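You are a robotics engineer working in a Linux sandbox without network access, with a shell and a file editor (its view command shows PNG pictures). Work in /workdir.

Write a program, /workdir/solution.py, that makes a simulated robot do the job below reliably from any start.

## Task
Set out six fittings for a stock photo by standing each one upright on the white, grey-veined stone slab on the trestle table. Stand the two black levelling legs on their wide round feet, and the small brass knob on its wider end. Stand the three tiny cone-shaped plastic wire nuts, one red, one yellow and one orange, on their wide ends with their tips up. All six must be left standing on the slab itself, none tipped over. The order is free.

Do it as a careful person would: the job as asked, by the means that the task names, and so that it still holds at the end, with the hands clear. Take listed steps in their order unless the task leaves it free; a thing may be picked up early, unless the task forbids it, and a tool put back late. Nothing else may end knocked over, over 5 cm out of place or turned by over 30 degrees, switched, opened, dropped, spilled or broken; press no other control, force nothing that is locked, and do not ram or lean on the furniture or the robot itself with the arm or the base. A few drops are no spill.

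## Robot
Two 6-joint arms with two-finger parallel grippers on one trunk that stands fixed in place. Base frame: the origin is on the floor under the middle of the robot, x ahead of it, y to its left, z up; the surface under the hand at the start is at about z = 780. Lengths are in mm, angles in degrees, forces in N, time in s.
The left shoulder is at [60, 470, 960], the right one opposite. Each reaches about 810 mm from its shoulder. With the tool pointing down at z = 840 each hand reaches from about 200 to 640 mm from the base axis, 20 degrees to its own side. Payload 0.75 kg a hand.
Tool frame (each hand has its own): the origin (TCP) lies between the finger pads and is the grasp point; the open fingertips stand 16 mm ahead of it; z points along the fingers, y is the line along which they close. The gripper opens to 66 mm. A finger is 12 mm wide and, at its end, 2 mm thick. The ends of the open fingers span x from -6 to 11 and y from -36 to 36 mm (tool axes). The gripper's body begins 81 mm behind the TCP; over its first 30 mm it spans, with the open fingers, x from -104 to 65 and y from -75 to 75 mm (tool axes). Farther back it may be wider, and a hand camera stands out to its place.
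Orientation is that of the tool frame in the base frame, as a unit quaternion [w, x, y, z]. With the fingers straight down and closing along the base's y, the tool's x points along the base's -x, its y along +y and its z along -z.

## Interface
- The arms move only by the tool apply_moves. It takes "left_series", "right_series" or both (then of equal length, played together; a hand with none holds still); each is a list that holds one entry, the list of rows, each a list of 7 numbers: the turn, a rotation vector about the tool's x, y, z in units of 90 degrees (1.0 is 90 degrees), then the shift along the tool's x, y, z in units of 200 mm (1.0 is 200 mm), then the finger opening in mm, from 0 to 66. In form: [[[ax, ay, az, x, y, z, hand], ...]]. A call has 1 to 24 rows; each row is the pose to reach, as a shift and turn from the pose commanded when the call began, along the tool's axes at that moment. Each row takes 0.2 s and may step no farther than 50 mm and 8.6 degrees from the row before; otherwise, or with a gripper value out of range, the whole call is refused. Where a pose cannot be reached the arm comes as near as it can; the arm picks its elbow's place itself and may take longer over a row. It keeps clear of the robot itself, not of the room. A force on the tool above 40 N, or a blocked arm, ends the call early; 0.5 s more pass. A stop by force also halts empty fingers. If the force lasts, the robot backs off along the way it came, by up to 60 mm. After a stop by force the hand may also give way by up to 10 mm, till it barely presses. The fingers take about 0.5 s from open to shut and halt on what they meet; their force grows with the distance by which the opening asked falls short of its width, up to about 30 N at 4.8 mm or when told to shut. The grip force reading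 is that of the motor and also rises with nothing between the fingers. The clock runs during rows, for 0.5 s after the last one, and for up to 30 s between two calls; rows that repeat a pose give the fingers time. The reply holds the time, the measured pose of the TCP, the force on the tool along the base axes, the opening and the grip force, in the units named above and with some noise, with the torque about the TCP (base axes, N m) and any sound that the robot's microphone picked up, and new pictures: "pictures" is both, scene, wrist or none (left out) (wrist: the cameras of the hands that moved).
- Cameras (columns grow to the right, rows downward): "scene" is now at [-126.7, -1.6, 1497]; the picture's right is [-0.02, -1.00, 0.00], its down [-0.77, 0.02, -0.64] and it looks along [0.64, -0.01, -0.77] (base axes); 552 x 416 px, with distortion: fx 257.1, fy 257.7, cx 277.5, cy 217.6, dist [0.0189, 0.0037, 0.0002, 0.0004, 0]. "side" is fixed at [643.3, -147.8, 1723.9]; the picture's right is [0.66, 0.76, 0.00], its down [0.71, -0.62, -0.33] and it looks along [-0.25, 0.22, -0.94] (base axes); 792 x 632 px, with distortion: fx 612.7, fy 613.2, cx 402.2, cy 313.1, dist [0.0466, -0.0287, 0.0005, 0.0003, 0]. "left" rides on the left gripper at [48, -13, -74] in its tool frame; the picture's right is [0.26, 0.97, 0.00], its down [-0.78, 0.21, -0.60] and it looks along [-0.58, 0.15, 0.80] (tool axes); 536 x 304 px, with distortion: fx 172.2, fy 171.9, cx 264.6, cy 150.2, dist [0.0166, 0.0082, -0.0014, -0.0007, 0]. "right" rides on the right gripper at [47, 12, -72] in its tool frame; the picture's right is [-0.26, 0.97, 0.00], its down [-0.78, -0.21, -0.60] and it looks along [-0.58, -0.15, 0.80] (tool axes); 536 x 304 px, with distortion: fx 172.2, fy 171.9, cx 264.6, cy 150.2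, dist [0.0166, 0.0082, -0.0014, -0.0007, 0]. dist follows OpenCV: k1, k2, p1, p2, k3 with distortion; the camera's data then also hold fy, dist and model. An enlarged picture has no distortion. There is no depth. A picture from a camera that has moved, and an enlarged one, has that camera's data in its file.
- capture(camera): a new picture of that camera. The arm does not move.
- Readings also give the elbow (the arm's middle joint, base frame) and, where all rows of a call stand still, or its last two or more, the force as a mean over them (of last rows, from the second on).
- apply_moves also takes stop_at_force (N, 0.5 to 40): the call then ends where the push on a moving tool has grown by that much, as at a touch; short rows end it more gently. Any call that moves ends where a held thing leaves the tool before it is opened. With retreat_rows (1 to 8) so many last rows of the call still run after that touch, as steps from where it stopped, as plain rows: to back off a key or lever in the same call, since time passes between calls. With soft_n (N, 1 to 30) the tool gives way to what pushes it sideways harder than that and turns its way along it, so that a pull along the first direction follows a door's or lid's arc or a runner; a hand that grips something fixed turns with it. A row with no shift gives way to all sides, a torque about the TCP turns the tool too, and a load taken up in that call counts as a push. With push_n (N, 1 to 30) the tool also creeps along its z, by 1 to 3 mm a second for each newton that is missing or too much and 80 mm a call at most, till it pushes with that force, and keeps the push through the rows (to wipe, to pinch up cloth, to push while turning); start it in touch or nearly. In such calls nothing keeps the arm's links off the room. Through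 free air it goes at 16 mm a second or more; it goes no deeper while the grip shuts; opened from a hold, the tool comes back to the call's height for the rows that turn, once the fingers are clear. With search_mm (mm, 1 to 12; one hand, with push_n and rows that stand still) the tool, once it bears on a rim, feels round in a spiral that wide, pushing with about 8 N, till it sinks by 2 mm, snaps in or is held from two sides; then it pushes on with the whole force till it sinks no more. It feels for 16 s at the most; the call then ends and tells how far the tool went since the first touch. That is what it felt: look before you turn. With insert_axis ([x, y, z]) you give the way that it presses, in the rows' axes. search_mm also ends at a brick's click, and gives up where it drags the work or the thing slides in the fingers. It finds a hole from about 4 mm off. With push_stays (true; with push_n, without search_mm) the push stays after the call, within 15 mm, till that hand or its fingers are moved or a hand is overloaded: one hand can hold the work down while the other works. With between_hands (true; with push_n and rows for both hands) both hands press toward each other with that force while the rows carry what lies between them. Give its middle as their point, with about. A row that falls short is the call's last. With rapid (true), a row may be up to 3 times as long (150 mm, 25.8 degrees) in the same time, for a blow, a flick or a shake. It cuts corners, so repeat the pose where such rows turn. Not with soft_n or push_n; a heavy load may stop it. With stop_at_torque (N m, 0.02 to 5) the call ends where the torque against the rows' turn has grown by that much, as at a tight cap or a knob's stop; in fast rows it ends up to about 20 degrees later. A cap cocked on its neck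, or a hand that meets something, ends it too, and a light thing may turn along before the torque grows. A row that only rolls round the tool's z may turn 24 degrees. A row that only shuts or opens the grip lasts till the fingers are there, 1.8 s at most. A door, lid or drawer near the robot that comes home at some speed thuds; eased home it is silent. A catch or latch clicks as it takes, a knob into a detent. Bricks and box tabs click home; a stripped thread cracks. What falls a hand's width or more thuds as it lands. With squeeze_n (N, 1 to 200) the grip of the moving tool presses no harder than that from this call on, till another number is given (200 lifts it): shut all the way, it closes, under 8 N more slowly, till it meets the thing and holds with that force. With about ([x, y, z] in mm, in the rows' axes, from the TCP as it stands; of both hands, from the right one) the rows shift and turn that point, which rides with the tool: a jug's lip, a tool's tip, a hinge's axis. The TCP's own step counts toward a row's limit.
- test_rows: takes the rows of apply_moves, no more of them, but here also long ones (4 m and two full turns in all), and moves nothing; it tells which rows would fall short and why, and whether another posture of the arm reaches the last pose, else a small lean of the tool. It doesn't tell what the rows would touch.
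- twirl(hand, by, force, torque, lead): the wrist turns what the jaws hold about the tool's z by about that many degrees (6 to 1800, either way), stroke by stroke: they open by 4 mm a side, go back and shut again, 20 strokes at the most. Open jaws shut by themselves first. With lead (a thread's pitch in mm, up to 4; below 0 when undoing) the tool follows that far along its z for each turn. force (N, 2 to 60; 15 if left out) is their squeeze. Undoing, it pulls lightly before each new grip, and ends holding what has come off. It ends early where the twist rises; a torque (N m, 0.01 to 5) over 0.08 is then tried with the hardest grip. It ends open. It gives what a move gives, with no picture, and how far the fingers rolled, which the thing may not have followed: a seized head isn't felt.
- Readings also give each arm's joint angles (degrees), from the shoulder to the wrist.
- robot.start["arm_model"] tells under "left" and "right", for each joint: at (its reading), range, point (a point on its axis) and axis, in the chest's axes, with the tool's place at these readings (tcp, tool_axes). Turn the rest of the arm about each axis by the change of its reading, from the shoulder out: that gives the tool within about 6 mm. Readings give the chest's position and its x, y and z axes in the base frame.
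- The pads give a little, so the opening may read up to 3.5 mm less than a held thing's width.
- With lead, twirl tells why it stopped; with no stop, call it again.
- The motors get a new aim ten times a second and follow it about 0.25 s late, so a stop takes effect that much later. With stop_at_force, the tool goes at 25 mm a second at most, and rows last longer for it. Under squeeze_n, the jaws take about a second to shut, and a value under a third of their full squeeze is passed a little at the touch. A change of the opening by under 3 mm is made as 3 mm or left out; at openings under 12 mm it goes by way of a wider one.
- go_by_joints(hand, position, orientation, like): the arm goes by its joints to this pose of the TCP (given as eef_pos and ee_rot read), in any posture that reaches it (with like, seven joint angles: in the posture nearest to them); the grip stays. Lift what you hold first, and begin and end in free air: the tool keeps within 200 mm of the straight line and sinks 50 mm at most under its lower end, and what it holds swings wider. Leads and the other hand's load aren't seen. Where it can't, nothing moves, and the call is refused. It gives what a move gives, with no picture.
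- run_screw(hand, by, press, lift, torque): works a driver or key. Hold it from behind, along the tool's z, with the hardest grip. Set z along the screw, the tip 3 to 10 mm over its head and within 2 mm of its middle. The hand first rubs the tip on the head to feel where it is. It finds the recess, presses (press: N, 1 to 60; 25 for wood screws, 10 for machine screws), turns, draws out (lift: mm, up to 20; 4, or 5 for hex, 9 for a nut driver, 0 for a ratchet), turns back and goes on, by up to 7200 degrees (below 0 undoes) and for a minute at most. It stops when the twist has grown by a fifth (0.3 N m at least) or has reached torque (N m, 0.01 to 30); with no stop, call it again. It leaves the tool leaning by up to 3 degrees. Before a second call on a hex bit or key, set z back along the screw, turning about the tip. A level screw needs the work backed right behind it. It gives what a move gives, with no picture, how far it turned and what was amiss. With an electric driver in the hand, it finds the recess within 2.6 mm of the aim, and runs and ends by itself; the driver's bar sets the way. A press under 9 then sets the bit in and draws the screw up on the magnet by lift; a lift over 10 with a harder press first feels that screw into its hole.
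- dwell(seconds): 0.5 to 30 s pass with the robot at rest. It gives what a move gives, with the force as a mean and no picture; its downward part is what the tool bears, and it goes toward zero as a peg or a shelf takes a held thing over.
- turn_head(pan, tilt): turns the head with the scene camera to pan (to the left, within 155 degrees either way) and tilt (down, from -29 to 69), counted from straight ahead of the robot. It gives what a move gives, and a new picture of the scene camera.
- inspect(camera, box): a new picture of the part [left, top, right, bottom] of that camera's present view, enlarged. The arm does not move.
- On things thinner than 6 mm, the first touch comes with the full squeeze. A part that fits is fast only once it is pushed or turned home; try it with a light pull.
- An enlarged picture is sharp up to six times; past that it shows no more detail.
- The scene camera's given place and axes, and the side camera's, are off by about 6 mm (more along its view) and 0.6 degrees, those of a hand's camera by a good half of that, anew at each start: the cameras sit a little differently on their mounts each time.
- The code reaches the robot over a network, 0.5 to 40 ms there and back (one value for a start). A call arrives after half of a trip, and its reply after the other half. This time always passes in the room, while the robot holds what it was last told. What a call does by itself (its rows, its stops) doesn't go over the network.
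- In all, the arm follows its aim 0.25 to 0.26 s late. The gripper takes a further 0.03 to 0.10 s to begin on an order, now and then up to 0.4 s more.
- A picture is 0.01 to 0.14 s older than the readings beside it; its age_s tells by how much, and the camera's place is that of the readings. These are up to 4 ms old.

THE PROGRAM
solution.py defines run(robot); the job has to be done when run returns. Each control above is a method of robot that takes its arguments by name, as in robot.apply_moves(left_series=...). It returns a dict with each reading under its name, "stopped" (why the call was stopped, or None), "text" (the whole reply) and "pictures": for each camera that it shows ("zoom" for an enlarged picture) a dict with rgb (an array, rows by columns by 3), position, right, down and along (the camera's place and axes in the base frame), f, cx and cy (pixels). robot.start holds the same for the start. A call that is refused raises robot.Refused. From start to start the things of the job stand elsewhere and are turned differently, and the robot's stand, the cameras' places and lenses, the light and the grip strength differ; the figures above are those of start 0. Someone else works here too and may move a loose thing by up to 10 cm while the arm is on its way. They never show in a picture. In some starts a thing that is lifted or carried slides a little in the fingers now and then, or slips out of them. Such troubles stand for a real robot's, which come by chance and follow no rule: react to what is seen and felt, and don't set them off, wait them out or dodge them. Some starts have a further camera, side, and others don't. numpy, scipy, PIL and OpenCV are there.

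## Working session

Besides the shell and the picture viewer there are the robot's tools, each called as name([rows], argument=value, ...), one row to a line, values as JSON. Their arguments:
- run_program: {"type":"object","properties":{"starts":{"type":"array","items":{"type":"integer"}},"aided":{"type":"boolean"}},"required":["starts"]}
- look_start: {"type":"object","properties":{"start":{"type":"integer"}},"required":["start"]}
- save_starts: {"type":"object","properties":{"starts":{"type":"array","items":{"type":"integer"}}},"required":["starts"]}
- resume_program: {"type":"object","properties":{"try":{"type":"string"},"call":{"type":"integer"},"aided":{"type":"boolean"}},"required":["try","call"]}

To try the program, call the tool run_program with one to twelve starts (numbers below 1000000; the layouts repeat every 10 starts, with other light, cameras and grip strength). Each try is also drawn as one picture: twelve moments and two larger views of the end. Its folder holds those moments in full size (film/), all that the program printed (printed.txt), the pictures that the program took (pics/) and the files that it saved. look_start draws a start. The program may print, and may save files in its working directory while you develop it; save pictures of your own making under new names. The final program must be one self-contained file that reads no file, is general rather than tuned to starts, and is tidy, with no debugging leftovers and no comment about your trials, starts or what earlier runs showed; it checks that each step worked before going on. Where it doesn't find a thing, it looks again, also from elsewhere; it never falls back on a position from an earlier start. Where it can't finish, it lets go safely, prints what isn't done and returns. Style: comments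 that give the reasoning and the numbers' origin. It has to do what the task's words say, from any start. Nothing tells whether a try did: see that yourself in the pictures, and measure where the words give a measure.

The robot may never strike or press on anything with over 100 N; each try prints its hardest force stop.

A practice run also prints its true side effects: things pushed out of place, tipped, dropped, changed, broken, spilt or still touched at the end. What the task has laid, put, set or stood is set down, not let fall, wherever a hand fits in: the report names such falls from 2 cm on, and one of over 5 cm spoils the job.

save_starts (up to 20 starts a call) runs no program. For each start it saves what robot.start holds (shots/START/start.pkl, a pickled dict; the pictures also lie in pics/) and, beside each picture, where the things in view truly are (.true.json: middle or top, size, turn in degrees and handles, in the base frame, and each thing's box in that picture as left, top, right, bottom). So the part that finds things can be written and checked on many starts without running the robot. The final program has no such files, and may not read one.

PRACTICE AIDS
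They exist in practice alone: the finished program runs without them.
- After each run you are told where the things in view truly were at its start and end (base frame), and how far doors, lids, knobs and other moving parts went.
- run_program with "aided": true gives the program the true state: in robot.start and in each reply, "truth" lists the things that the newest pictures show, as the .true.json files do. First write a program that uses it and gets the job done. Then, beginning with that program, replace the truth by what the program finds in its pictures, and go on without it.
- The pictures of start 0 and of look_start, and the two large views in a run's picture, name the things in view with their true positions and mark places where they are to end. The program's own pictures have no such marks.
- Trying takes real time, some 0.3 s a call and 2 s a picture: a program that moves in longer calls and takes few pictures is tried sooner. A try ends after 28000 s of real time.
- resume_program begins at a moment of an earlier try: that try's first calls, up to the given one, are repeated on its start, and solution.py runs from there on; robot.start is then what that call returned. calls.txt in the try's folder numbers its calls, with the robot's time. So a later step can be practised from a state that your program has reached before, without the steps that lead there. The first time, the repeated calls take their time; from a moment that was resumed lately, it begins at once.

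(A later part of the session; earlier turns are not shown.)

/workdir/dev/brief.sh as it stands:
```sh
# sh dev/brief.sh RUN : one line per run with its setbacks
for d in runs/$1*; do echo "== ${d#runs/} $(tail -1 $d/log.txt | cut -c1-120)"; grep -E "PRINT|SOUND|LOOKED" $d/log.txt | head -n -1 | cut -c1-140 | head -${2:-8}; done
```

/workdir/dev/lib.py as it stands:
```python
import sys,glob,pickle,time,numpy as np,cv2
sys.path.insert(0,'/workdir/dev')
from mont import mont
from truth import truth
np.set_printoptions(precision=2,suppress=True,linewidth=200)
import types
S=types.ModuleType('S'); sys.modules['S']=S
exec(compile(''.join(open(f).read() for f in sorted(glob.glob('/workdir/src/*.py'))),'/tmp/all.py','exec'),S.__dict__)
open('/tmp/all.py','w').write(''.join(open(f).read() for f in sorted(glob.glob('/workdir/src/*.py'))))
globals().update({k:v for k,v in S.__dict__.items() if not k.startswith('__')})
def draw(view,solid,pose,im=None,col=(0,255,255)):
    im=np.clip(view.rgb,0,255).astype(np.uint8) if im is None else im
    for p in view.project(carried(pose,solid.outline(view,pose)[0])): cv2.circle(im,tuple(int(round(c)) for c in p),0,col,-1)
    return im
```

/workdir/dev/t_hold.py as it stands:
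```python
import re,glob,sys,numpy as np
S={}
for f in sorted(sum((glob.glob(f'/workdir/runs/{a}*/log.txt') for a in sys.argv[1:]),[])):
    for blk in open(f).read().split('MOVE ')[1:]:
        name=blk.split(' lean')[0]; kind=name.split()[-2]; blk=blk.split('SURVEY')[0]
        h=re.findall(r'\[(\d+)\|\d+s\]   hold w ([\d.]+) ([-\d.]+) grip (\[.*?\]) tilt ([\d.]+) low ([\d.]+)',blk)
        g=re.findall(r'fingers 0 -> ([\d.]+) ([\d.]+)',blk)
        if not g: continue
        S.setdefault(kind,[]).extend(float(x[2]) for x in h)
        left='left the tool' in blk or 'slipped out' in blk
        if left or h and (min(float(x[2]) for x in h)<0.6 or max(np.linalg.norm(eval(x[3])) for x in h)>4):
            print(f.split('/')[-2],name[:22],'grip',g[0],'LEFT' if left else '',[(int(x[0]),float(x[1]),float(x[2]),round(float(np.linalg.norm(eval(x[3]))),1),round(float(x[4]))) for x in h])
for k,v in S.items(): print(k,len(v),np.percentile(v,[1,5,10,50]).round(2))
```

run_program(starts=[130,131,132,133,134,135,136,137,138,139])

```text
start 130: the program ran to its end; ended at 330 s after 319 calls; force stops 0; side effects: none; picture: runs/029_start130/film.png
truly, at the start (base frame, mm): levelling leg middle [432.0, 266.0, 825.0], turned 84.0 degrees; quartz sample slab middle [613.0, 82.0, 790.0], turned -83.0 degrees; levelling leg middle [638.0, 380.0, 825.0], turned -98.0 degrees; brass cabinet knob middle [525.0, -192.0, 794.0], turned -102.0 degrees; red wire nut middle [463.0, 133.0, 792.0], turned 146.0 degrees; yellow wire nut middle [435.0, 20.0, 792.0], turned -162.0 degrees; orange wire nut middle [427.0, -58.0, 792.0], turned 23.0 degrees; safety nose middle [519.0, 536.0, 810.0], slid to -0.0 (shut 0.0, open 6.0); magazine slide middle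 [390.0, 569.0, 816.0], slid to 0.0 (shut 0.0, open 125.0); strip of brads middle [419.0, 570.0, 810.0], turned 90.0 degrees; nailer magazine middle [410.0, 569.0, 795.0], slid to -0.0 (shut 0.0, open 0.0); magazine catch middle [324.0, 581.0, 816.0], turned to -0.0 degrees (shut 0.0, open 90.0); spare strip of brads middle [745.0, 400.0, 782.0], turned -180.0 degrees
truly, at the end (base frame, mm): levelling leg middle [584.0, 109.0, 845.0], turned 82.0 degrees; quartz sample slab middle [613.0, 82.0, 790.0], turned -83.0 degrees; levelling leg middle [639.0, 209.0, 845.0], turned -114.0 degrees; brass cabinet knob middle [561.0, 12.0, 814.0], turned -21.0 degrees; red wire nut middle [535.0, 217.0, 812.0], turned 152.0 degrees; yellow wire nut middle [555.0, 172.0, 812.0], turned 150.0 degrees; orange wire nut middle [580.0, -52.0, 812.0], turned 38.0 degrees; magazine slide middle [390.0, 569.0, 816.0], slid to 0.0 (shut 0.0, open 125.0); strip of brads middle [419.0, 570.0, 810.0], turned 90.0 degrees; magazine catch middle [324.0, 581.0, 816.0], turned to -0.0 degrees (shut 0.0, open 90.0); air hose coupler middle [348.0, 700.0, 854.0], turned -90.0 degrees; air coupler lock sleeve middle [348.0, 700.0, 853.0], turned to 0.0 degrees (shut 0.0, open 60.0); safety nose middle [519.0, 536.0, 810.0], slid to -0.0 (shut 0.0, open 6.0); nailer magazine middle [410.0, 569.0, 795.0], slid to -0.0 (shut 0.0, open 0.0); nailer trigger middle [466.0, 660.0, 809.0], slid to -0.0 (shut 0.0, open 6.0); brad nailer middle [439.0, 638.0, 808.0], turned -90.0 degrees
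truly, parts that move: safety nose slides from 0 (shut) to 6 (open) mm: -0 at the start, -0 to -0 on the way, -0 at the end; magazine slide slides from 0 (shut) to 125 (open) mm: 0 at the start, 0 to 0 on the way, 0 at the end; nailer magazine slides from 0 (shut) to 0 (open) mm: -0 at the start, -0 to -0 on the way, -0 at the end; magazine catch turns from 0 (shut) to 90 (open) degrees: -0 at the start, -0 to -0 on the way, -0 at the end; air coupler lock sleeve turns from 0 (shut) to 60 (open) degrees: 0 at the start, 0 to 0 on the way, 0 at the end; nailer trigger slides from 0 (shut) to 6 (open) mm: -0 at the start, -0 to -0 on the way, -0 at the end; orbit sander switch turns from -25 (shut) to 25 (open) degrees: -25 at the start, -25 to -25 on the way, -25 at the end; orbit sander battery latch turns from 0 (shut) to 22 (open) degrees: 0 at the start, 0 to 0 on the way, 0 at the end
All six fittings stand on the slab.

start 131: the program ran to its end; ended at 353 s after 330 calls; force stops 0; side effects: none; picture: runs/029_start131/film.png
truly, at the start (base frame, mm): levelling leg middle [341.0, 26.0, 825.0], turned -173.0 degrees; quartz sample slab middle [577.0, 62.0, 790.0], turned 89.0 degrees; levelling leg middle [369.0, 323.0, 825.0], turned 177.0 degrees; brass cabinet knob middle [436.0, -55.0, 794.0], turned 159.0 degrees; red wire nut middle [418.0, 73.0, 792.0], turned 20.0 degrees; yellow wire nut middle [340.0, -115.0, 792.0], turned -130.0 degrees; orange wire nut middle [384.0, -179.0, 792.0], turned -46.0 degrees; magazine slide middle [390.0, 519.0, 816.0], slid to 0.0 (shut 0.0, open 125.0); strip of brads middle [419.0, 520.0, 810.0], turned 90.0 degrees; safety nose middle [519.0, 486.0, 810.0], slid to -0.0 (shut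 0.0, open 6.0); magazine catch middle [324.0, 531.0, 816.0], turned to -0.0 degrees (shut 0.0, open 90.0); spare strip of brads middle [634.0, 350.0, 782.0], turned -180.0 degrees; nailer magazine middle [410.0, 519.0, 795.0], slid to -0.0 (shut 0.0, open 0.0)
truly, at the end (base frame, mm): levelling leg middle [534.0, 51.0, 845.0], turned -158.0 degrees; quartz sample slab middle [577.0, 62.0, 790.0], turned 89.0 degrees; levelling leg middle [606.0, 89.0, 845.0], turned 166.0 degrees; brass cabinet knob middle [518.0, -18.0, 814.0], turned 176.0 degrees; red wire nut middle [517.0, 207.0, 812.0], turned -52.0 degrees; yellow wire nut middle [528.0, -71.0, 812.0], turned -141.0 degrees; orange wire nut middle [622.0, -71.0, 812.0], turned -140.0 degrees; air hose coupler middle [348.0, 650.0, 854.0], turned -90.0 degrees; air coupler lock sleeve middle [348.0, 650.0, 853.0], turned to 0.0 degrees (shut 0.0, open 60.0); magazine slide middle [390.0, 519.0, 816.0], slid to 0.0 (shut 0.0, open 125.0); strip of brads middle [419.0, 520.0, 810.0], turned 90.0 degrees; magazine catch middle [324.0, 531.0, 816.0], turned to -0.0 degrees (shut 0.0, open 90.0); nailer trigger middle [466.0, 610.0, 809.0], slid to -0.0 (shut 0.0, open 6.0); nailer magazine middle [410.0, 519.0, 795.0], slid to -0.0 (shut 0.0, open 0.0); brad nailer middle [439.0, 588.0, 808.0], turned -90.0 degrees; safety nose middle [519.0, 486.0, 810.0], slid to -0.0 (shut 0.0, open 6.0)
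truly, parts that move: magazine slide slides from 0 (shut) to 125 (open) mm: 0 at the start, 0 to 0 on the way, 0 at the end; safety nose slides from 0 (shut) to 6 (open) mm: -0 at the start, -0 to -0 on the way, -0 at the end; magazine catch turns from 0 (shut) to 90 (open) degrees: -0 at the start, -0 to -0 on the way, -0 at the end; nailer magazine slides from 0 (shut) to 0 (open) mm: -0 at the start, -0 to -0 on the way, -0 at the end; air coupler lock sleeve turns from 0 (shut) to 60 (open) degrees: 0 at the start, 0 to 0 on the way, 0 at the end; nailer trigger slides from 0 (shut) to 6 (open) mm: -0 at the start, -0 to -0 on the way, -0 at the end; orbit sander battery latch turns from 0 (shut) to 22 (open) degrees: 0 at the start, 0 to 0 on the way, 0 at the end; orbit sander switch turns from -25 (shut) to 25 (open) degrees: -25 at the start, -25 to -25 on the way, -25 at the end
All six fittings stand on the slab.

start 132: the program ran to its end; ended at 331 s after 320 calls; force stops 0; side effects: none; picture: runs/029_start132/film.png
truly, at the start (base frame, mm): levelling leg middle [359.0, 257.0, 825.0], turned 26.0 degrees; quartz sample slab middle [640.0, 60.0, 790.0], turned 90.0 degrees; levelling leg middle [422.0, 356.0, 825.0], turned -153.0 degrees; brass cabinet knob middle [457.0, -225.0, 794.0], turned -100.0 degrees; red wire nut middle [513.0, 195.0, 792.0], turned 48.0 degrees; yellow wire nut middle [555.0, -193.0, 792.0], turned 138.0 degrees; orange wire nut middle [335.0, -53.0, 792.0], turned -56.0 degrees
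truly, at the end (base frame, mm): levelling leg middle [594.0, 60.0, 845.0], turned -66.0 degrees; quartz sample slab middle [640.0, 60.0, 790.0], turned 90.0 degrees; levelling leg middle [612.0, 152.0, 845.0], turned 104.0 degrees; brass cabinet knob middle [601.0, -20.0, 814.0], turned -2.0 degrees; red wire nut middle [576.0, 202.0, 812.0], turned -28.0 degrees; yellow wire nut middle [654.0, -87.0, 812.0], turned -149.0 degrees; orange wire nut middle [579.0, -86.0, 812.0], turned -143.0 degrees; magazine slide middle [390.0, 619.0, 816.0], slid to 0.0 (shut 0.0, open 125.0); strip of brads middle [419.0, 620.0, 810.0], turned 90.0 degrees; safety nose middle [519.0, 586.0, 810.0], slid to -0.0 (shut 0.0, open 6.0); magazine catch middle [324.0, 631.0, 816.0], turned to -0.0 degrees (shut 0.0, open 90.0); nailer magazine middle [410.0, 619.0, 795.0], slid to -0.0 (shut 0.0, open 0.0); air hose coupler middle [348.0, 750.0, 854.0], turned -90.0 degrees; air coupler lock sleeve middle [348.0, 750.0, 853.0], turned to 0.0 degrees (shut 0.0, open 60.0); nailer trigger middle [466.0, 710.0, 809.0], slid to -0.0 (shut 0.0, open 6.0); brad nailer middle [439.0, 688.0, 808.0], turned -90.0 degrees
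truly, parts that move: magazine slide slides from 0 (shut) to 125 (open) mm: 0 at the start, 0 to 0 on the way, 0 at the end; safety nose slides from 0 (shut) to 6 (open) mm: -0 at the start, -0 to -0 on the way, -0 at the end; magazine catch turns from 0 (shut) to 90 (open) degrees: -0 at the start, -0 to -0 on the way, -0 at the end; nailer magazine slides from 0 (shut) to 0 (open) mm: -0 at the start, -0 to -0 on the way, -0 at the end; air coupler lock sleeve turns from 0 (shut) to 60 (open) degrees: 0 at the start, 0 to 0 on the way, 0 at the end; nailer trigger slides from 0 (shut) to 6 (open) mm: -0 at the start, -0 to -0 on the way, -0 at the end; orbit sander battery latch turns from 0 (shut) to 22 (open) degrees: 0 at the start, 0 to 0 on the way, 0 at the end; orbit sander switch turns from -25 (shut) to 25 (open) degrees: -25 at the start, -25 to -25 on the way, -25 at the end
All six fittings stand on the slab.

start 133: the program ran to its end; ended at 330 s after 325 calls; force stops 0; side effects: none; picture: runs/029_start133/film.png
truly, at the start (base frame, mm): levelling leg middle [434.0, 77.0, 825.0], turned 59.0 degrees; quartz sample slab middle [663.0, 97.0, 790.0], turned 92.0 degrees; levelling leg middle [419.0, 275.0, 825.0], turned 160.0 degrees; brass cabinet knob middle [563.0, -219.0, 794.0], turned 3.0 degrees; red wire nut middle [325.0, 38.0, 792.0], turned -16.0 degrees; yellow wire nut middle [438.0, -120.0, 792.0], turned 13.0 degrees; orange wire nut middle [324.0, -103.0, 792.0], turned -116.0 degrees
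truly, at the end (base frame, mm): levelling leg middle [664.0, 205.0, 845.0], turned 83.0 degrees; quartz sample slab middle [663.0, 97.0, 790.0], turned 92.0 degrees; levelling leg middle [619.0, 110.0, 845.0], turned 67.0 degrees; brass cabinet knob middle [611.0, -46.0, 814.0], turned 85.0 degrees; red wire nut middle [592.0, 236.0, 812.0], turned -5.0 degrees; yellow wire nut middle [602.0, 24.0, 812.0], turned 61.0 degrees; orange wire nut middle [581.0, 175.0, 812.0], turned -35.0 degrees; magazine slide middle [390.0, 569.0, 816.0], slid to 0.0 (shut 0.0, open 125.0); strip of brads middle [419.0, 570.0, 810.0], turned 90.0 degrees; magazine catch middle [324.0, 581.0, 816.0], turned to -0.0 degrees (shut 0.0, open 90.0); air hose coupler middle [348.0, 700.0, 854.0], turned -90.0 degrees; air coupler lock sleeve middle [348.0, 700.0, 853.0], turned to 0.0 degrees (shut 0.0, open 60.0); safety nose middle [519.0, 536.0, 810.0], slid to -0.0 (shut 0.0, open 6.0); nailer magazine middle [410.0, 569.0, 795.0], slid to -0.0 (shut 0.0, open 0.0); nailer trigger middle [466.0, 660.0, 809.0], slid to -0.0 (shut 0.0, open 6.0); brad nailer middle [439.0, 638.0, 808.0], turned -90.0 degrees
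truly, parts that move: magazine slide slides from 0 (shut) to 125 (open) mm: 0 at the start, 0 to 0 on the way, 0 at the end; magazine catch turns from 0 (shut) to 90 (open) degrees: -0 at the start, -0 to -0 on the way, -0 at the end; air coupler lock sleeve turns from 0 (shut) to 60 (open) degrees: 0 at the start, 0 to 0 on the way, 0 at the end; safety nose slides from 0 (shut) to 6 (open) mm: -0 at the start, -0 to -0 on the way, -0 at the end; nailer magazine slides from 0 (shut) to 0 (open) mm: -0 at the start, -0 to -0 on the way, -0 at the end; nailer trigger slides from 0 (shut) to 6 (open) mm: -0 at the start, -0 to -0 on the way, -0 at the end; orbit sander battery latch turns from 0 (shut) to 22 (open) degrees: 0 at the start, 0 to 0 on the way, 0 at the end
All six fittings stand on the slab.

start 134: the program ran to its end; ended at 332 s after 319 calls; force stops 0; side effects: none; picture: runs/029_start134/film.png
truly, at the start (base frame, mm): levelling leg middle [419.0, 132.0, 825.0], turned -33.0 degrees; quartz sample slab middle [659.0, 84.0, 790.0], turned -93.0 degrees; levelling leg middle [504.0, 330.0, 825.0], turned 114.0 degrees; brass cabinet knob middle [589.0, -171.0, 794.0], turned 78.0 degrees; red wire nut middle [488.0, 143.0, 792.0], turned -61.0 degrees; yellow wire nut middle [386.0, -124.0, 792.0], turned -54.0 degrees; orange wire nut middle [409.0, -17.0, 792.0], turned -171.0 degrees
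truly, at the end (base frame, mm): levelling leg middle [614.0, 56.0, 845.0], turned 64.0 degrees; quartz sample slab middle [659.0, 84.0, 790.0], turned -93.0 degrees; levelling leg middle [620.0, 163.0, 845.0], turned 101.0 degrees; brass cabinet knob middle [595.0, -7.0, 814.0], turned 154.0 degrees; red wire nut middle [669.0, 228.0, 812.0], turned -45.0 degrees; yellow wire nut middle [589.0, -57.0, 812.0], turned -144.0 degrees; orange wire nut middle [605.0, 228.0, 812.0], turned 157.0 degrees; magazine slide middle [440.0, 619.0, 816.0], slid to 0.0 (shut 0.0, open 125.0); magazine catch middle [374.0, 631.0, 816.0], turned to -0.0 degrees (shut 0.0, open 90.0); nailer magazine middle [460.0, 619.0, 795.0], slid to -0.0 (shut 0.0, open 0.0); air hose coupler middle [398.0, 750.0, 854.0], turned -90.0 degrees; air coupler lock sleeve middle [398.0, 750.0, 853.0], turned to 0.0 degrees (shut 0.0, open 60.0); nailer trigger middle [516.0, 710.0, 809.0], slid to -0.0 (shut 0.0, open 6.0); brad nailer middle [489.0, 688.0, 808.0], turned -90.0 degrees
truly, parts that move: magazine slide slides from 0 (shut) to 125 (open) mm: 0 at the start, 0 to 0 on the way, 0 at the end; magazine catch turns from 0 (shut) to 90 (open) degrees: -0 at the start, -0 to -0 on the way, -0 at the end; nailer magazine slides from 0 (shut) to 0 (open) mm: -0 at the start, -0 to -0 on the way, -0 at the end; air coupler lock sleeve turns from 0 (shut) to 60 (open) degrees: 0 at the start, 0 to 0 on the way, 0 at the end; nailer trigger slides from 0 (shut) to 6 (open) mm: -0 at the start, -0 to -0 on the way, -0 at the end; safety nose slides from 0 (shut) to 6 (open) mm: -0 at the start, -0 to -0 on the way, -0 at the end; orbit sander battery latch turns from 0 (shut) to 22 (open) degrees: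 0 at the start, 0 to 0 on the way, 0 at the end; orbit sander switch turns from -25 (shut) to 25 (open) degrees: -25 at the start, -25 to -25 on the way, -25 at the end
All six fittings stand on the slab.

start 135: the program ran to its end; ended at 372 s after 367 calls; force stops 0; side effects: none; picture: runs/029_start135/film.png
truly, at the start (base frame, mm): levelling leg middle [493.0, 318.0, 825.0], turned 101.0 degrees; quartz sample slab middle [640.0, 182.0, 790.0], turned 90.0 degrees; levelling leg middle [349.0, 380.0, 825.0], turned 102.0 degrees; brass cabinet knob middle [505.0, -103.0, 794.0], turned -12.0 degrees; red wire nut middle [369.0, 233.0, 792.0], turned -111.0 degrees; yellow wire nut middle [356.0, 26.0, 792.0], turned -132.0 degrees; orange wire nut middle [311.0, 62.0, 792.0], turned -49.0 degrees; magazine slide middle [390.0, 619.0, 816.0], slid to 0.0 (shut 0.0, open 125.0); magazine catch middle [324.0, 631.0, 816.0], turned to -0.0 degrees (shut 0.0, open 90.0); nailer magazine middle [410.0, 619.0, 795.0], slid to -0.0 (shut 0.0, open 0.0); safety nose middle [519.0, 586.0, 810.0], slid to -0.0 (shut 0.0, open 6.0)
truly, at the end (base frame, mm): levelling leg middle [598.0, 291.0, 845.0], turned 101.0 degrees; quartz sample slab middle [640.0, 182.0, 790.0], turned 90.0 degrees; levelling leg middle [681.0, 229.0, 845.0], turned 8.0 degrees; brass cabinet knob middle [667.0, 105.0, 814.0], turned 9.0 degrees; red wire nut middle [578.0, 204.0, 812.0], turned 152.0 degrees; yellow wire nut middle [579.0, 84.0, 812.0], turned -37.0 degrees; orange wire nut middle [596.0, 159.0, 812.0], turned -32.0 degrees; magazine slide middle [390.0, 619.0, 816.0], slid to 0.0 (shut 0.0, open 125.0); safety nose middle [519.0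, 586.0, 810.0], slid to -0.0 (shut 0.0, open 6.0); magazine catch middle [324.0, 631.0, 816.0], turned to -0.0 degrees (shut 0.0, open 90.0); nailer magazine middle [410.0, 619.0, 795.0], slid to -0.0 (shut 0.0, open 0.0); air hose coupler middle [348.0, 750.0, 854.0], turned -90.0 degrees; air coupler lock sleeve middle [348.0, 750.0, 853.0], turned to 0.0 degrees (shut 0.0, open 60.0); nailer trigger middle [466.0, 710.0, 809.0], slid to -0.0 (shut 0.0, open 6.0); brad nailer middle [439.0, 688.0, 808.0], turned -90.0 degrees; spare strip of brads middle [700.0, 482.0, 782.0], turned -180.0 degrees
truly, parts that move: magazine slide slides from 0 (shut) to 125 (open) mm: 0 at the start, 0 to 0 on the way, 0 at the end; magazine catch turns from 0 (shut) to 90 (open) degrees: -0 at the start, -0 to -0 on the way, -0 at the end; nailer magazine slides from 0 (shut) to 0 (open) mm: -0 at the start, -0 to -0 on the way, -0 at the end; safety nose slides from 0 (shut) to 6 (open) mm: -0 at the start, -0 to -0 on the way, -0 at the end; air coupler lock sleeve turns from 0 (shut) to 60 (open) degrees: 0 at the start, 0 to 0 on the way, 0 at the end; nailer trigger slides from 0 (shut) to 6 (open) mm: -0 at the start, -0 to -0 on the way, -0 at the end; orbit sander battery latch turns from 0 (shut) to 22 (open) degrees: 0 at the start, 0 to 0 on the way, 0 at the end; orbit sander switch turns from -25 (shut) to 25 (open) degrees: -25 at the start, -25 to -25 on the way, -25 at the end
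All six fittings stand on the slab.

start 136: the program ran to its end; ended at 346 s after 350 calls; force stops 0; side effects: none; picture: runs/029_start136/film.png
truly, at the start (base frame, mm): levelling leg middle [438.0, 57.0, 825.0], turned -155.0 degrees; quartz sample slab middle [640.0, 64.0, 790.0], turned 90.0 degrees; levelling leg middle [421.0, 347.0, 825.0], turned 160.0 degrees; brass cabinet knob middle [645.0, -202.0, 794.0], turned -70.0 degrees; red wire nut middle [470.0, -62.0, 792.0], turned -30.0 degrees; yellow wire nut middle [393.0, -181.0, 792.0], turned -48.0 degrees; orange wire nut middle [504.0, -12.0, 792.0], turned 12.0 degrees
truly, at the end (base frame, mm): levelling leg middle [631.0, 172.0, 845.0], turned -135.0 degrees; quartz sample slab middle [640.0, 64.0, 790.0], turned 90.0 degrees; levelling leg middle [612.0, 64.0, 845.0], turned 51.0 degrees; brass cabinet knob middle [585.0, -17.0, 814.0], turned -70.0 degrees; red wire nut middle [593.0, -66.0, 812.0], turned 40.0 degrees; yellow wire nut middle [666.0, -84.0, 812.0], turned -149.0 degrees; orange wire nut middle [579.0, 118.0, 812.0], turned -31.0 degrees; magazine slide middle [390.0, 619.0, 816.0], slid to 0.0 (shut 0.0, open 125.0); strip of brads middle [419.0, 620.0, 810.0], turned 90.0 degrees; magazine catch middle [324.0, 631.0, 816.0], turned to -0.0 degrees (shut 0.0, open 90.0); safety nose middle [519.0, 586.0, 810.0], slid to -0.0 (shut 0.0, open 6.0); nailer magazine middle [410.0, 619.0, 795.0], slid to -0.0 (shut 0.0, open 0.0); air hose coupler middle [348.0, 750.0, 854.0], turned -90.0 degrees; air coupler lock sleeve middle [348.0, 750.0, 853.0], turned to 0.0 degrees (shut 0.0, open 60.0); nailer trigger middle [466.0, 710.0, 809.0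], slid to -0.0 (shut 0.0, open 6.0); brad nailer middle [439.0, 688.0, 808.0], turned -90.0 degrees
truly, parts that move: magazine slide slides from 0 (shut) to 125 (open) mm: 0 at the start, 0 to 0 on the way, 0 at the end; safety nose slides from 0 (shut) to 6 (open) mm: -0 at the start, -0 to -0 on the way, -0 at the end; magazine catch turns from 0 (shut) to 90 (open) degrees: -0 at the start, -0 to -0 on the way, -0 at the end; nailer magazine slides from 0 (shut) to 0 (open) mm: -0 at the start, -0 to -0 on the way, -0 at the end; air coupler lock sleeve turns from 0 (shut) to 60 (open) degrees: 0 at the start, 0 to 0 on the way, 0 at the end; nailer trigger slides from 0 (shut) to 6 (open) mm: -0 at the start, -0 to -0 on the way, -0 at the end; orbit sander battery latch turns from 0 (shut) to 22 (open) degrees: 0 at the start, 0 to 0 on the way, 0 at the end; orbit sander switch turns from -25 (shut) to 25 (open) degrees: -25 at the start, -25 to -25 on the way, -25 at the end
All six fittings stand on the slab.

start 137: the program ran to its end; ended at 317 s after 313 calls; force stops 0; side effects: none; picture: runs/029_start137/film.png
truly, at the start (base frame, mm): levelling leg middle [372.0, 230.0, 825.0], turned 49.0 degrees; quartz sample slab middle [588.0, 97.0, 790.0], turned 85.0 degrees; levelling leg middle [438.0, 455.0, 825.0], turned 107.0 degrees; brass cabinet knob middle [554.0, -188.0, 794.0], turned 157.0 degrees; red wire nut middle [422.0, 120.0, 792.0], turned 16.0 degrees; yellow wire nut middle [449.0, -143.0, 792.0], turned 28.0 degrees; orange wire nut middle [324.0, 71.0, 792.0], turned -176.0 degrees; safety nose middle [519.0, 536.0, 810.0], slid to -0.0 (shut 0.0, open 6.0); magazine slide middle [390.0, 569.0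, 816.0], slid to 0.0 (shut 0.0, open 125.0); nailer magazine middle [410.0, 569.0, 795.0], slid to -0.0 (shut 0.0, open 0.0); spare strip of brads middle [652.0, 400.0, 782.0], turned -180.0 degrees; magazine catch middle [324.0, 581.0, 816.0], turned to -0.0 degrees (shut 0.0, open 90.0); nailer trigger middle [466.0, 660.0, 809.0], slid to -0.0 (shut 0.0, open 6.0); brad nailer middle [439.0, 638.0, 808.0], turned -90.0 degrees; air hose coupler middle [348.0, 700.0, 854.0], turned -90.0 degrees; air coupler lock sleeve middle [348.0, 700.0, 853.0], turned to 0.0 degrees (shut 0.0, open 60.0)
truly, at the end (base frame, mm): levelling leg middle [565.0, 126.0, 845.0], turned 51.0 degrees; quartz sample slab middle [588.0, 97.0, 790.0], turned 85.0 degrees; levelling leg middle [642.0, 215.0, 845.0], turned -7.0 degrees; brass cabinet knob middle [620.0, -32.0, 814.0], turned -118.0 degrees; red wire nut middle [550.0, 212.0, 812.0], turned -26.0 degrees; yellow wire nut middle [532.0, -30.0, 812.0], turned 43.0 degrees; orange wire nut middle [520.0, 34.0, 812.0], turned 139.0 degrees; magazine slide middle [390.0, 569.0, 816.0], slid to 0.0 (shut 0.0, open 125.0); magazine catch middle [324.0, 581.0, 816.0], turned to -0.0 degrees (shut 0.0, open 90.0); air hose coupler middle [348.0, 700.0, 854.0], turned -90.0 degrees; air coupler lock sleeve middle [348.0, 700.0, 853.0], turned to 0.0 degrees (shut 0.0, open 60.0); nailer magazine middle [410.0, 569.0, 795.0], slid to -0.0 (shut 0.0, open 0.0); safety nose middle [519.0, 536.0, 810.0], slid to -0.0 (shut 0.0, open 6.0); nailer trigger middle [466.0, 660.0, 809.0], slid to -0.0 (shut 0.0, open 6.0); brad nailer middle [439.0, 638.0, 808.0], turned -90.0 degrees; spare strip of brads middle [652.0, 400.0, 782.0],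 turned -180.0 degrees
truly, parts that move: safety nose slides from 0 (shut) to 6 (open) mm: -0 at the start, -0 to -0 on the way, -0 at the end; magazine slide slides from 0 (shut) to 125 (open) mm: 0 at the start, 0 to 0 on the way, 0 at the end; nailer magazine slides from 0 (shut) to 0 (open) mm: -0 at the start, -0 to -0 on the way, -0 at the end; magazine catch turns from 0 (shut) to 90 (open) degrees: -0 at the start, -0 to -0 on the way, -0 at the end; nailer trigger slides from 0 (shut) to 6 (open) mm: -0 at the start, -0 to -0 on the way, -0 at the end; air coupler lock sleeve turns from 0 (shut) to 60 (open) degrees: 0 at the start, 0 to 0 on the way, 0 at the end; orbit sander battery latch turns from 0 (shut) to 22 (open) degrees: 0 at the start, 0 to 0 on the way, 0 at the end; orbit sander switch turns from -25 (shut) to 25 (open) degrees: -25 at the start, -25 to -25 on the way, -25 at the end
All six fittings stand on the slab.

start 138: the program ran to its end; ended at 338 s after 324 calls; force stops 0; side effects: none; picture: runs/029_start138/film.png
truly, at the start (base frame, mm): levelling leg middle [366.0, 64.0, 825.0], turned 76.0 degrees; quartz sample slab middle [661.0, -86.0, 790.0], turned 84.0 degrees; levelling leg middle [476.0, 187.0, 825.0], turned -98.0 degrees; brass cabinet knob middle [536.0, -375.0, 794.0], turned -108.0 degrees; red wire nut middle [469.0, -261.0, 792.0], turned 137.0 degrees; yellow wire nut middle [490.0, -359.0, 792.0], turned 148.0 degrees; orange wire nut middle [345.0, -185.0, 792.0], turned 163.0 degrees; magazine slide middle [390.0, 419.0, 816.0], slid to 0.0 (shut 0.0, open 125.0); spare strip of brads middle [700.0, 163.0, 782.0], turned -180.0 degrees; strip of brads middle [419.0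, 420.0, 810.0], turned 90.0 degrees; magazine catch middle [324.0, 431.0, 816.0], turned to -0.0 degrees (shut 0.0, open 90.0); nailer magazine middle [410.0, 419.0, 795.0], slid to -0.0 (shut 0.0, open 0.0)
truly, at the end (base frame, mm): levelling leg middle [615.0, -115.0, 845.0], turned 47.0 degrees; quartz sample slab middle [661.0, -86.0, 790.0], turned 84.0 degrees; levelling leg middle [631.0, 42.0, 845.0], turned -22.0 degrees; brass cabinet knob middle [703.0, -215.0, 814.0], turned 179.0 degrees; red wire nut middle [567.0, -238.0, 812.0], turned -156.0 degrees; yellow wire nut middle [617.0, -213.0, 812.0], turned -155.0 degrees; orange wire nut middle [574.0, -162.0, 812.0], turned -151.0 degrees; air hose coupler middle [348.0, 550.0, 854.0], turned -90.0 degrees; air coupler lock sleeve middle [348.0, 550.0, 853.0], turned to 0.0 degrees (shut 0.0, open 60.0); nailer trigger middle [466.0, 510.0, 809.0], slid to -0.0 (shut 0.0, open 6.0); brad nailer middle [439.0, 488.0, 808.0], turned -90.0 degrees; magazine slide middle [390.0, 419.0, 816.0], slid to 0.0 (shut 0.0, open 125.0); strip of brads middle [419.0, 420.0, 810.0], turned 90.0 degrees; magazine catch middle [324.0, 431.0, 816.0], turned to -0.0 degrees (shut 0.0, open 90.0); nailer magazine middle [410.0, 419.0, 795.0], slid to -0.0 (shut 0.0, open 0.0)
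truly, parts that move: magazine slide slides from 0 (shut) to 125 (open) mm: 0 at the start, 0 to 0 on the way, 0 at the end; magazine catch turns from 0 (shut) to 90 (open) degrees: -0 at the start, -0 to -0 on the way, -0 at the end; nailer magazine slides from 0 (shut) to 0 (open) mm: -0 at the start, -0 to -0 on the way, -0 at the end; air coupler lock sleeve turns from 0 (shut) to 60 (open) degrees: 0 at the start, 0 to 0 on the way, 0 at the end; nailer trigger slides from 0 (shut) to 6 (open) mm: -0 at the start, -0 to -0 on the way, -0 at the end; safety nose slides from 0 (shut) to 6 (open) mm: -0 at the start, -0 to -0 on the way, -0 at the end; orbit sander battery latch turns from 0 (shut) to 22 (open) degrees: 0 at the start, 0 to 0 on the way, 0 at the end; orbit sander switch turns from -25 (shut) to 25 (open) degrees: -25 at the start, -25 to -25 on the way, -25 at the end
All six fittings stand on the slab.

start 139: the program ran to its end; ended at 448 s after 409 calls; force stops 0; side effects: none; picture: runs/029_start139/film.png
truly, at the start (base frame, mm): levelling leg middle [410.0, 333.0, 825.0], turned 145.0 degrees; quartz sample slab middle [573.0, 150.0, 790.0], turned 90.0 degrees; levelling leg middle [336.0, 485.0, 825.0], turned 174.0 degrees; brass cabinet knob middle [404.0, -115.0, 794.0], turned 179.0 degrees; red wire nut middle [325.0, 176.0, 792.0], turned -108.0 degrees; yellow wire nut middle [438.0, -20.0, 792.0], turned 74.0 degrees; orange wire nut middle [356.0, -90.0, 792.0], turned -83.0 degrees; magazine slide middle [389.0, 619.0, 816.0], slid to 0.0 (shut 0.0, open 125.0); magazine catch middle [324.0, 631.0, 816.0], turned to -0.0 degrees (shut 0.0, open 90.0); nailer magazine middle [409.0, 619.0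, 795.0], slid to -0.0 (shut 0.0, open 0.0); safety nose middle [519.0, 586.0, 810.0], slid to -0.0 (shut 0.0, open 6.0); spare strip of brads middle [633.0, 450.0, 782.0], turned -180.0 degrees
truly, at the end (base frame, mm): levelling leg middle [563.0, 229.0, 845.0], turned 139.0 degrees; quartz sample slab middle [573.0, 150.0, 790.0], turned 90.0 degrees; levelling leg middle [549.0, 119.0, 845.0], turned 137.0 degrees; brass cabinet knob middle [516.0, 58.0, 814.0], turned -152.0 degrees; red wire nut middle [510.0, 292.0, 812.0], turned -43.0 degrees; yellow wire nut middle [509.0, 5.0, 812.0], turned 141.0 degrees; orange wire nut middle [510.0, 172.0, 812.0], turned -35.0 degrees; magazine slide middle [389.0, 619.0, 816.0], slid to 0.0 (shut 0.0, open 125.0); safety nose middle [519.0, 586.0, 810.0], slid to -0.0 (shut 0.0, open 6.0); magazine catch middle [324.0, 631.0, 816.0], turned to -0.0 degrees (shut 0.0, open 90.0); nailer magazine middle [409.0, 619.0, 795.0], slid to -0.0 (shut 0.0, open 0.0); air hose coupler middle [348.0, 750.0, 854.0], turned -90.0 degrees; air coupler lock sleeve middle [348.0, 750.0, 853.0], turned to 0.0 degrees (shut 0.0, open 60.0); nailer trigger middle [466.0, 710.0, 809.0], slid to -0.0 (shut 0.0, open 6.0); brad nailer middle [439.0, 688.0, 808.0], turned -90.0 degrees; spare strip of brads middle [633.0, 450.0, 782.0], turned -180.0 degrees
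truly, parts that move: magazine slide slides from 0 (shut) to 125 (open) mm: 0 at the start, 0 to 0 on the way, 0 at the end; magazine catch turns from 0 (shut) to 90 (open) degrees: -0 at the start, -0 to -0 on the way, -0 at the end; nailer magazine slides from 0 (shut) to 0 (open) mm: -0 at the start, -0 to -0 on the way, -0 at the end; safety nose slides from 0 (shut) to 6 (open) mm: -0 at the start, -0 to -0 on the way, -0 at the end; air coupler lock sleeve turns from 0 (shut) to 60 (open) degrees: 0 at the start, 0 to 0 on the way, 0 at the end; nailer trigger slides from 0 (shut) to 6 (open) mm: -0 at the start, -0 to -0 on the way, -0 at the end; orbit sander battery latch turns from 0 (shut) to 22 (open) degrees: 0 at the start, 0 to 0 on the way, 0 at the end; orbit sander switch turns from -25 (shut) to 25 (open) degrees: -25 at the start, -25 to -25 on the way, -25 at the end
All six fittings stand on the slab.
```

```bash
cd /workdir && sh dev/brief.sh 029 && cd dev && OMP_NUM_THREADS=1 python3 t_hold.py 029 | tail -20
```

```text
== 029_start130 [319|330s] PRINT All six fittings stand on the slab.
[42|38s] PRINT the levelling leg is no longer before the fingers
[319|330s] LOOKED ROUND ['lev', 'lev', 'red', 'ora', 'bra', 'yel']
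== 029_start131 [330|353s] PRINT All six fittings stand on the slab.
[310|327s] PRINT the levelling leg is not where it was
[330|353s] LOOKED ROUND ['lev', 'yel', 'red', 'ora', 'bra', 'lev']
== 029_start132 [320|330s] PRINT All six fittings stand on the slab.
[320|330s] LOOKED ROUND ['lev', 'ora', 'bra', 'lev', 'yel', 'red']
== 029_start133 [325|330s] PRINT All six fittings stand on the slab.
[325|330s] LOOKED ROUND ['lev', 'lev', 'bra', 'red', 'yel', 'ora']
== 029_start134 [319|332s] PRINT All six fittings stand on the slab.
[319|332s] LOOKED ROUND ['lev', 'lev', 'yel', 'ora', 'red', 'bra']
== 029_start135 [367|372s] PRINT All six fittings stand on the slab.
[97|94s] PRINT stopped in row 5 (left hand): the held thing left the tool; the commanded pose is now the measured one
[265|272s] PRINT stopped in row 5 (left hand): the held thing left the tool; the commanded pose is now the measured one
[367|372s] LOOKED ROUND ['lev', 'lev', 'ora', 'yel', 'bra', 'red']
== 029_start136 [350|346s] PRINT All six fittings stand on the slab.
[350|346s] LOOKED ROUND ['lev', 'lev', 'red', 'ora', 'bra', 'yel']
== 029_start137 [313|317s] PRINT All six fittings stand on the slab.
[313|317s] LOOKED ROUND ['lev', 'red', 'lev', 'yel', 'ora', 'bra']
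== 029_start138 [324|337s] PRINT All six fittings stand on the slab.
[324|337s] LOOKED ROUND ['lev', 'yel', 'lev', 'ora', 'bra', 'red']
== 029_start139 [409|448s] PRINT All six fittings stand on the slab.
[161|164s] PRINT stopped in row 4 (right hand): the held thing left the tool; the commanded pose is now the measured one
[183|194s] PRINT stopped in row 5 (left hand): the held thing left the tool; the commanded pose is now the measured one
[301|331s] PRINT stopped in row 8 (left hand): the held thing left the tool; the commanded pose is now the measured one
[316|351s] PRINT the brass knob is no longer before the fingers
[409|448s] LOOKED ROUND ['lev', 'lev', 'red', 'yel', 'bra', 'ora']
029_start130 levelling leg left grip ('26.3', '16.2')  [(64, 24.1, 0.93, 4.0, 1), (66, 24.1, 0.95, 3.6, 1), (68, 24.1, 0.95, 4.0, 1), (70, 24.1, 0.95, 4.1, 1), (72, 24.1, 0.83, 3.7, 1), (74, 24.1, 0.83, 4.1, 1), (76, 24.1, 0.86, 4.3, 0), (86, 23.8, 0.91, 3.8, 0)]
029_start135 red wire nut left grip ('10.5', '9.2') LEFT []
029_start135 orange wire nut left grip ('10.8', '14.0')  [(181, 10.8, 0.73, 6.3, 3), (184, 10.8, 0.96, 0.9, 2), (193, 10.8, 0.97, 0.2, 0)]
029_start135 red wire nut left grip ('10.8', '10.1') LEFT []
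029_start136 levelling leg left grip ('27.0', '15.3')  [(109, 27.0, 0.95, 0.9, 0), (111, 27.0, 0.95, 0.9, 0), (113, 27.0, 0.94, 0.6, 0), (115, 27.0, 0.93, 0.5, 0), (117, 27.0, 0.91, 0.7, 0), (119, 27.0, 0.84, 0.5, 0), (121, 27.0, 0.85, 0.7, 0), (123, 27.0, 0.58, 0.3, 1), (125, 27.0, 0.82, 0.4, 1), (127, 27.0, 0.89, 0.5, 1), (138, 27.0, 0.84, 0.5, 1)]
029_start136 yellow wire nut right grip ('11.6', '7.1')  [(321, 11.6, 0.8, 1.8, 1), (324, 11.4, 0.94, 3.9, 3), (335, 11.4, 0.93, 4.1, 5)]
029_start137 levelling leg left grip ('26.2', '16.4')  [(151, 26.2, 0.93, 2.1, 1), (153, 26.2, 0.94, 2.0, 1), (155, 26.2, 0.95, 2.0, 1), (157, 26.2, 0.92, 2.0, 1), (159, 26.2, 0.91, 1.8, 0), (161, 26.2, 0.68, 1.9, 0), (163, 26.2, 0.78, 2.0, 0), (165, 26.2, 0.71, 1.3, 1), (167, 26.2, 0.82, 4.7, 6), (176, 26.2, 0.73, 1.2, 1)]
029_start137 brass knob right grip ('15.9', '12.5')  [(285, 15.9, 0.85, 1.4, 5), (287, 15.9, 0.82, 4.6, 3), (298, 15.9, 0.87, 5.2, 4)]
029_start139 yellow wire nut right grip ('17.8', '7.5') LEFT []
029_start139 red wire nut left grip ('10.5', '11.5') LEFT []
029_start139 red wire nut left grip ('10.8', '11.3')  [(208, 10.8, 0.93, 4.7, 2), (210, 10.8, 0.94, 4.3, 1), (220, 10.8, 0.97, 4.4, 1)]
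029_start139 brass knob left grip ('17.0', '12.5') LEFT [(299, 17.0, 0.87, 0.5, 2)]
leg 178 [0.65 0.73 0.78 0.91]
nut 91 [0.72 0.76 0.82 0.95]
knob 35 [0.7  0.8  0.81 0.86]
```

```bash
cd /workdir && grep -nE "^\[(8[5-9]|9[0-9]|10[0-3])\|" runs/029_start135/log.txt | cut -c1-220; echo; grep -nE "^\[(25[5-9]|26[0-9]|27[0-1])\|" runs/029_start135/log.txt | cut -c1-220; echo; grep -nE "^\[(29[0-9]|3[0-3][0-9])\|" runs/029_start131/log.txt | cut -c1-260
```

```text
24:[85|71s] SURVEY slab [634.0, 182.0] yel(350,25)0.95 lev*(592,291)0.94 ora(305,61)0.94 red(362,231)0.93 lev(342,379)0.92 bra(500,-102)0.91
25:[87|80s]   fingers 38 -> 38.7 0.1
26:[88|80s]   again red raw [1.3, 1.5, 1.4] [0.9, 1.3, 2.0] 0.94 tilt 0.3 head -53 
27:[88|80s] MOVE red wire nut left lean 16/16 from [363.0, 233.0] to [588.0, 159.0, 800.0] q [29.0, 23.0, 114.0, 24.0, 44.0, -107.0] [30.0, 51.0, 57.0, 1.0, 55.0, -3.0] way 2
28:[90|83s]   follow [0.6, 1.0, 0.2] 0.95 miss [0.4, -2.5, 48.9] z 782.1 wing -84
29:[92|86s]   follow [0.3, 0.4, -0.1] 0.91 miss [-0.9, -1.7, 16.5] z 782.1 wing -83
30:[94|88s]   follow [-0.0, -0.2, -0.1] 0.79 miss [-0.7, -0.6, -0.0] z 782.1 wing -82
31:[95|91s]   fingers 0 -> 10.5 9.2
32:[96|93s] STOPPED stopped in row 5 (left hand): the held thing left the tool; the commanded pose is now the measured one
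33:[97|94s] PRINT stopped in row 5 (left hand): the held thing left the tool; the commanded pose is now the measured one

93:[255|258s]   fingers 38 -> 38.7 0.0
94:[256|258s]   again red raw [0.6, 0.3, 0.9] [0.5, 0.2, 0.8] 0.98 tilt 0.4 head 51 
95:[256|258s] MOVE red wire nut left lean 8/8 from [364.0, 227.0] to [572.0, 204.0, 800.0] q [42.0, 24.0, 111.0, -10.0, 45.0, 99.0] [27.0, 49.0, 59.0, 1.0, 62.0, -3.0] way 2
96:[258|261s]   follow [-0.4, -0.4, -0.0] 0.98 miss [0.7, 0.3, 50.1] z 780.4 wing -80
97:[260|264s]   follow [0.3, -0.3, -0.1] 0.98 miss [0.8, 0.3, 15.3] z 780.3 wing -79
98:[262|265s]   follow [-0.1, -0.2, -0.3] 0.98 miss [0.3, 1.9, -0.0] z 780.0 wing -80
99:[263|269s]   fingers 0 -> 10.8 10.1
100:[264|271s] STOPPED stopped in row 5 (left hand): the held thing left the tool; the commanded pose is now the measured one
101:[265|272s] PRINT stopped in row 5 (left hand): the held thing left the tool; the commanded pose is now the measured one

108:[291|308s]   touch True z 835.3
109:[292|308s]   hold w 16.8 0.95 grip [-0.0, -0.2, 0.0] tilt 1.3 low 799.8 F [-8.9, -8.2, -3.2] 
110:[294|310s]   fingers 22 -> 21.7 0.1
111:[295|311s]   fingers 42 -> 41.6 0.1
112:[298|316s]   again bra raw [0.2, -0.2, -0.7] [0.2, -0.2, -0.7] 0.95 tilt 0.4 head 148 
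113:[307|318s] SURVEY slab [565.0, 49.0] red*(503,193)0.93 ora*(609,-83)0.89 bra*(505,-30)0.86 yel*(515,-83)0.85 lev*(522,38)0.68
114:[309|327s]   fingers 66 -> 66.1 0.0
115:[310|327s] PRINT the levelling leg is not where it was
116:[315|334s]   fingers 66 -> 65.8 0.0
117:[327|347s]   again lev raw [0.4, -1.8, -0.5] [0.4, -1.8, -0.5] 0.97 tilt 0.1 head 18 
118:[329|350s]   again lev raw [0.1, 2.9, -0.3] [0.1, 2.9, -0.3] 0.95 tilt 0.1 head -158 
119:[330|353s] LOOKED ROUND ['lev', 'yel', 'red', 'ora', 'bra', 'lev']
120:[330|353s] PRINT All six fittings stand on the slab.
```

```bash
cd /workdir && cat dev/crop.py | head -30; grep -nE "^\[(15[0-9]|16[0-9]|17[0-9]|18[0-9])\|" runs/029_start139/log.txt | cut -c1-220; echo; grep -nE "^\[(29[0-9]|3[0-2][0-9])\|" runs/029_start139/log.txt | cut -c1-220
```

```text
"""python3 dev/crop.py RUN:n[:x,y[:half]] ... : logged views, cut round a place"""
from lib import *
ims=[]; C={}
for a in sys.argv[1:]:
    run,n,*r=a.split(':')
    if run not in C: C[run]=[e for e in pickle.load(open(glob.glob(f'/workdir/runs/{run}*/log.pkl')[0],'rb')) if e['k'] in('look','mosaic') and 'view' in e]
    e=min([e for e in C[run] if not r or e['k']=='mosaic'],key=lambda e:abs(e['n']-int(n))); v=View(*e['view'])
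    if r:
        p=np.array([*map(float,r[0].split(',')),815]); v,_=v.part(v.project(p),float(r[1]) if len(r)>1 else 80); z=300/v.size[1]
        v=View(cv2.resize(v.rgb,None,fx=z,fy=z,interpolation=cv2.INTER_CUBIC),v.pose,v.focal*z,(v.centre+.5)*z-.5)
    im=np.clip(v.rgb,0,255).astype(np.uint8).copy()
    for tag,name,pose,score in e['fits']: draw(v,WANTED[name][0].solid,pose,im)
    cv2.putText(im,f'{run[-3:]} {e["n"]}',(24,20),0,0.6,(255,0,0),2); ims.append(im)
import os
mont(ims,int(os.environ.get('C',4)),int(os.environ.get('W',360)),'/tmp/m.png')
52:[151|150s]   fingers 38 -> 38.1 0.0
53:[152|150s]   again yel raw [-0.8, 0.6, 0.6] [-1.7, 0.4, 0.5] 0.98 tilt 0.5 head 62 
54:[152|150s] MOVE yellow wire nut right lean 31/31 from [427.0, -26.0] to [510.0, 14.0, 800.0] q [57.0, 46.0, 75.0, -36.0, 45.0, 68.0] [46.0, 56.0, 50.0, -1.0, 46.0, -2.0] way 2
55:[154|154s]   follow [1.9, 0.2, 0.0] 0.99 miss [-2.1, -2.4, 48.5] z 776.1 wing -26
56:[156|156s]   follow [0.3, 0.2, 0.1] 0.98 miss [-0.9, -0.8, 17.7] z 777.0 wing -27
57:[158|158s]   follow [0.3, 0.1, -0.1] 0.98 miss [-0.6, -1.5, 0.7] z 776.9 wing -26
58:[159|162s]   fingers 0 -> 17.8 7.5
59:[160|163s] STOPPED stopped in row 4 (right hand): the held thing left the tool; the commanded pose is now the measured one
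60:[161|164s] PRINT stopped in row 4 (right hand): the held thing left the tool; the commanded pose is now the measured one
61:[171|170s] SURVEY slab [557.0, 142.0] ora(339,-96)0.97 yel(434,-22)0.96 lev*(534,113)0.94 bra(388,-121)0.93 lev*(547,223)0.93 red(308,170)0.89
62:[173|180s]   fingers 38 -> 38.1 0.0
63:[174|180s]   again red raw [1.4, 3.6, 0.2] [0.9, 2.5, 0.6] 0.95 tilt 0.4 head -94 
64:[174|180s] MOVE red wire nut left lean 8/8 from [310.0, 173.0] to [494.0, 285.0, 800.0] q [45.0, 24.0, 111.0, 7.0, 45.0, -77.0] [22.0, 33.0, 89.0, 0.0, 52.0, -28.0] way 2
65:[176|183s]   follow [0.0, 0.5, -0.3] 0.96 miss [0.6, -0.7, 50.6] z 780.2 wing -87
66:[178|185s]   follow [-0.2, -0.1, -0.7] 0.95 miss [-0.1, -0.7, 16.4] z 779.9 wing -87
67:[180|187s]   follow [-0.1, 0.1, -0.4] 0.93 miss [0.3, -1.1, 1.1] z 779.6 wing -87
68:[181|191s]   fingers 0 -> 10.5 11.5
69:[182|193s] STOPPED stopped in row 5 (left hand): the held thing left the tool; the commanded pose is now the measured one
70:[183|194s] PRINT stopped in row 5 (left hand): the held thing left the tool; the commanded pose is now the measured one

112:[290|317s]   follow [-0.1, 0.3, 0.3] 0.86 miss [1.7, 0.3, 17.9] z 780.1 wing -37
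113:[292|319s]   follow [-0.1, -0.1, -0.4] 0.78 miss [0.3, 1.1, 1.4] z 779.6 wing -37
114:[294|321s]   follow [0.2, 0.1, 0.3] 0.85 miss [0.5, -0.2, 15.1] z 780.3 wing -37
115:[296|322s]   follow [0.0, -0.1, -0.0] 0.78 miss [-0.1, -0.5, 0.8] z 780.3 wing -36
116:[297|325s]   fingers 0 -> 17.0 12.5
117:[299|328s]   hold w 17.0 0.87 grip [-0.2, 0.5, -0.1] tilt 1.9 low 817.4 F [0.0, -3.0, -2.8] 
118:[300|331s] STOPPED stopped in row 8 (left hand): the held thing left the tool; the commanded pose is now the measured one
119:[301|331s] PRINT stopped in row 8 (left hand): the held thing left the tool; the commanded pose is now the measured one
120:[311|337s] SURVEY slab [557.0, 142.0] ora(339,-96)0.97 bra(407,-69)0.94 lev*(534,113)0.93 lev*(547,223)0.93 red*(493,285)0.92 yel*(493,-1)0.87
121:[313|347s]   fingers 42 -> 41.9 0.0
122:[314|347s]   again bra raw [-1.2, 0.6, 1.0] [-1.1, 0.6, 1.0] 0.88 tilt 0.3 head 132 
123:[314|347s] MOVE brass knob left lean 31/31 from [407.0, -69.0] to [500.0, 50.0, 800.0] q [56.0, 51.0, 63.0, -2.0, 37.0, -7.0] [47.0, 44.0, 71.0, -22.0, 39.0, 31.0] way 3
124:[316|351s] PRINT the brass knob is no longer before the fingers
125:[326|356s] SURVEY slab [557.0, 142.0] ora(339,-96)0.97 bra(398,1)0.94 lev*(534,113)0.93 lev*(547,223)0.93 red*(493,285)0.92 yel*(493,-1)0.87
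126:[328|366s]   fingers 42 -> 41.9 0.0
127:[329|366s]   again bra raw [-1.0, 0.6, 0.7] [-0.9, 0.6, 0.7] 0.88 tilt 0.3 head 125 
128:[329|366s] MOVE brass knob left lean 31/31 from [397.0, 2.0] to [500.0, 50.0, 800.0] q [53.0, 39.0, 86.0, -1.0, 26.0, -8.0] [47.0, 44.0, 71.0, -22.0, 39.0, 31.0] way 2
```

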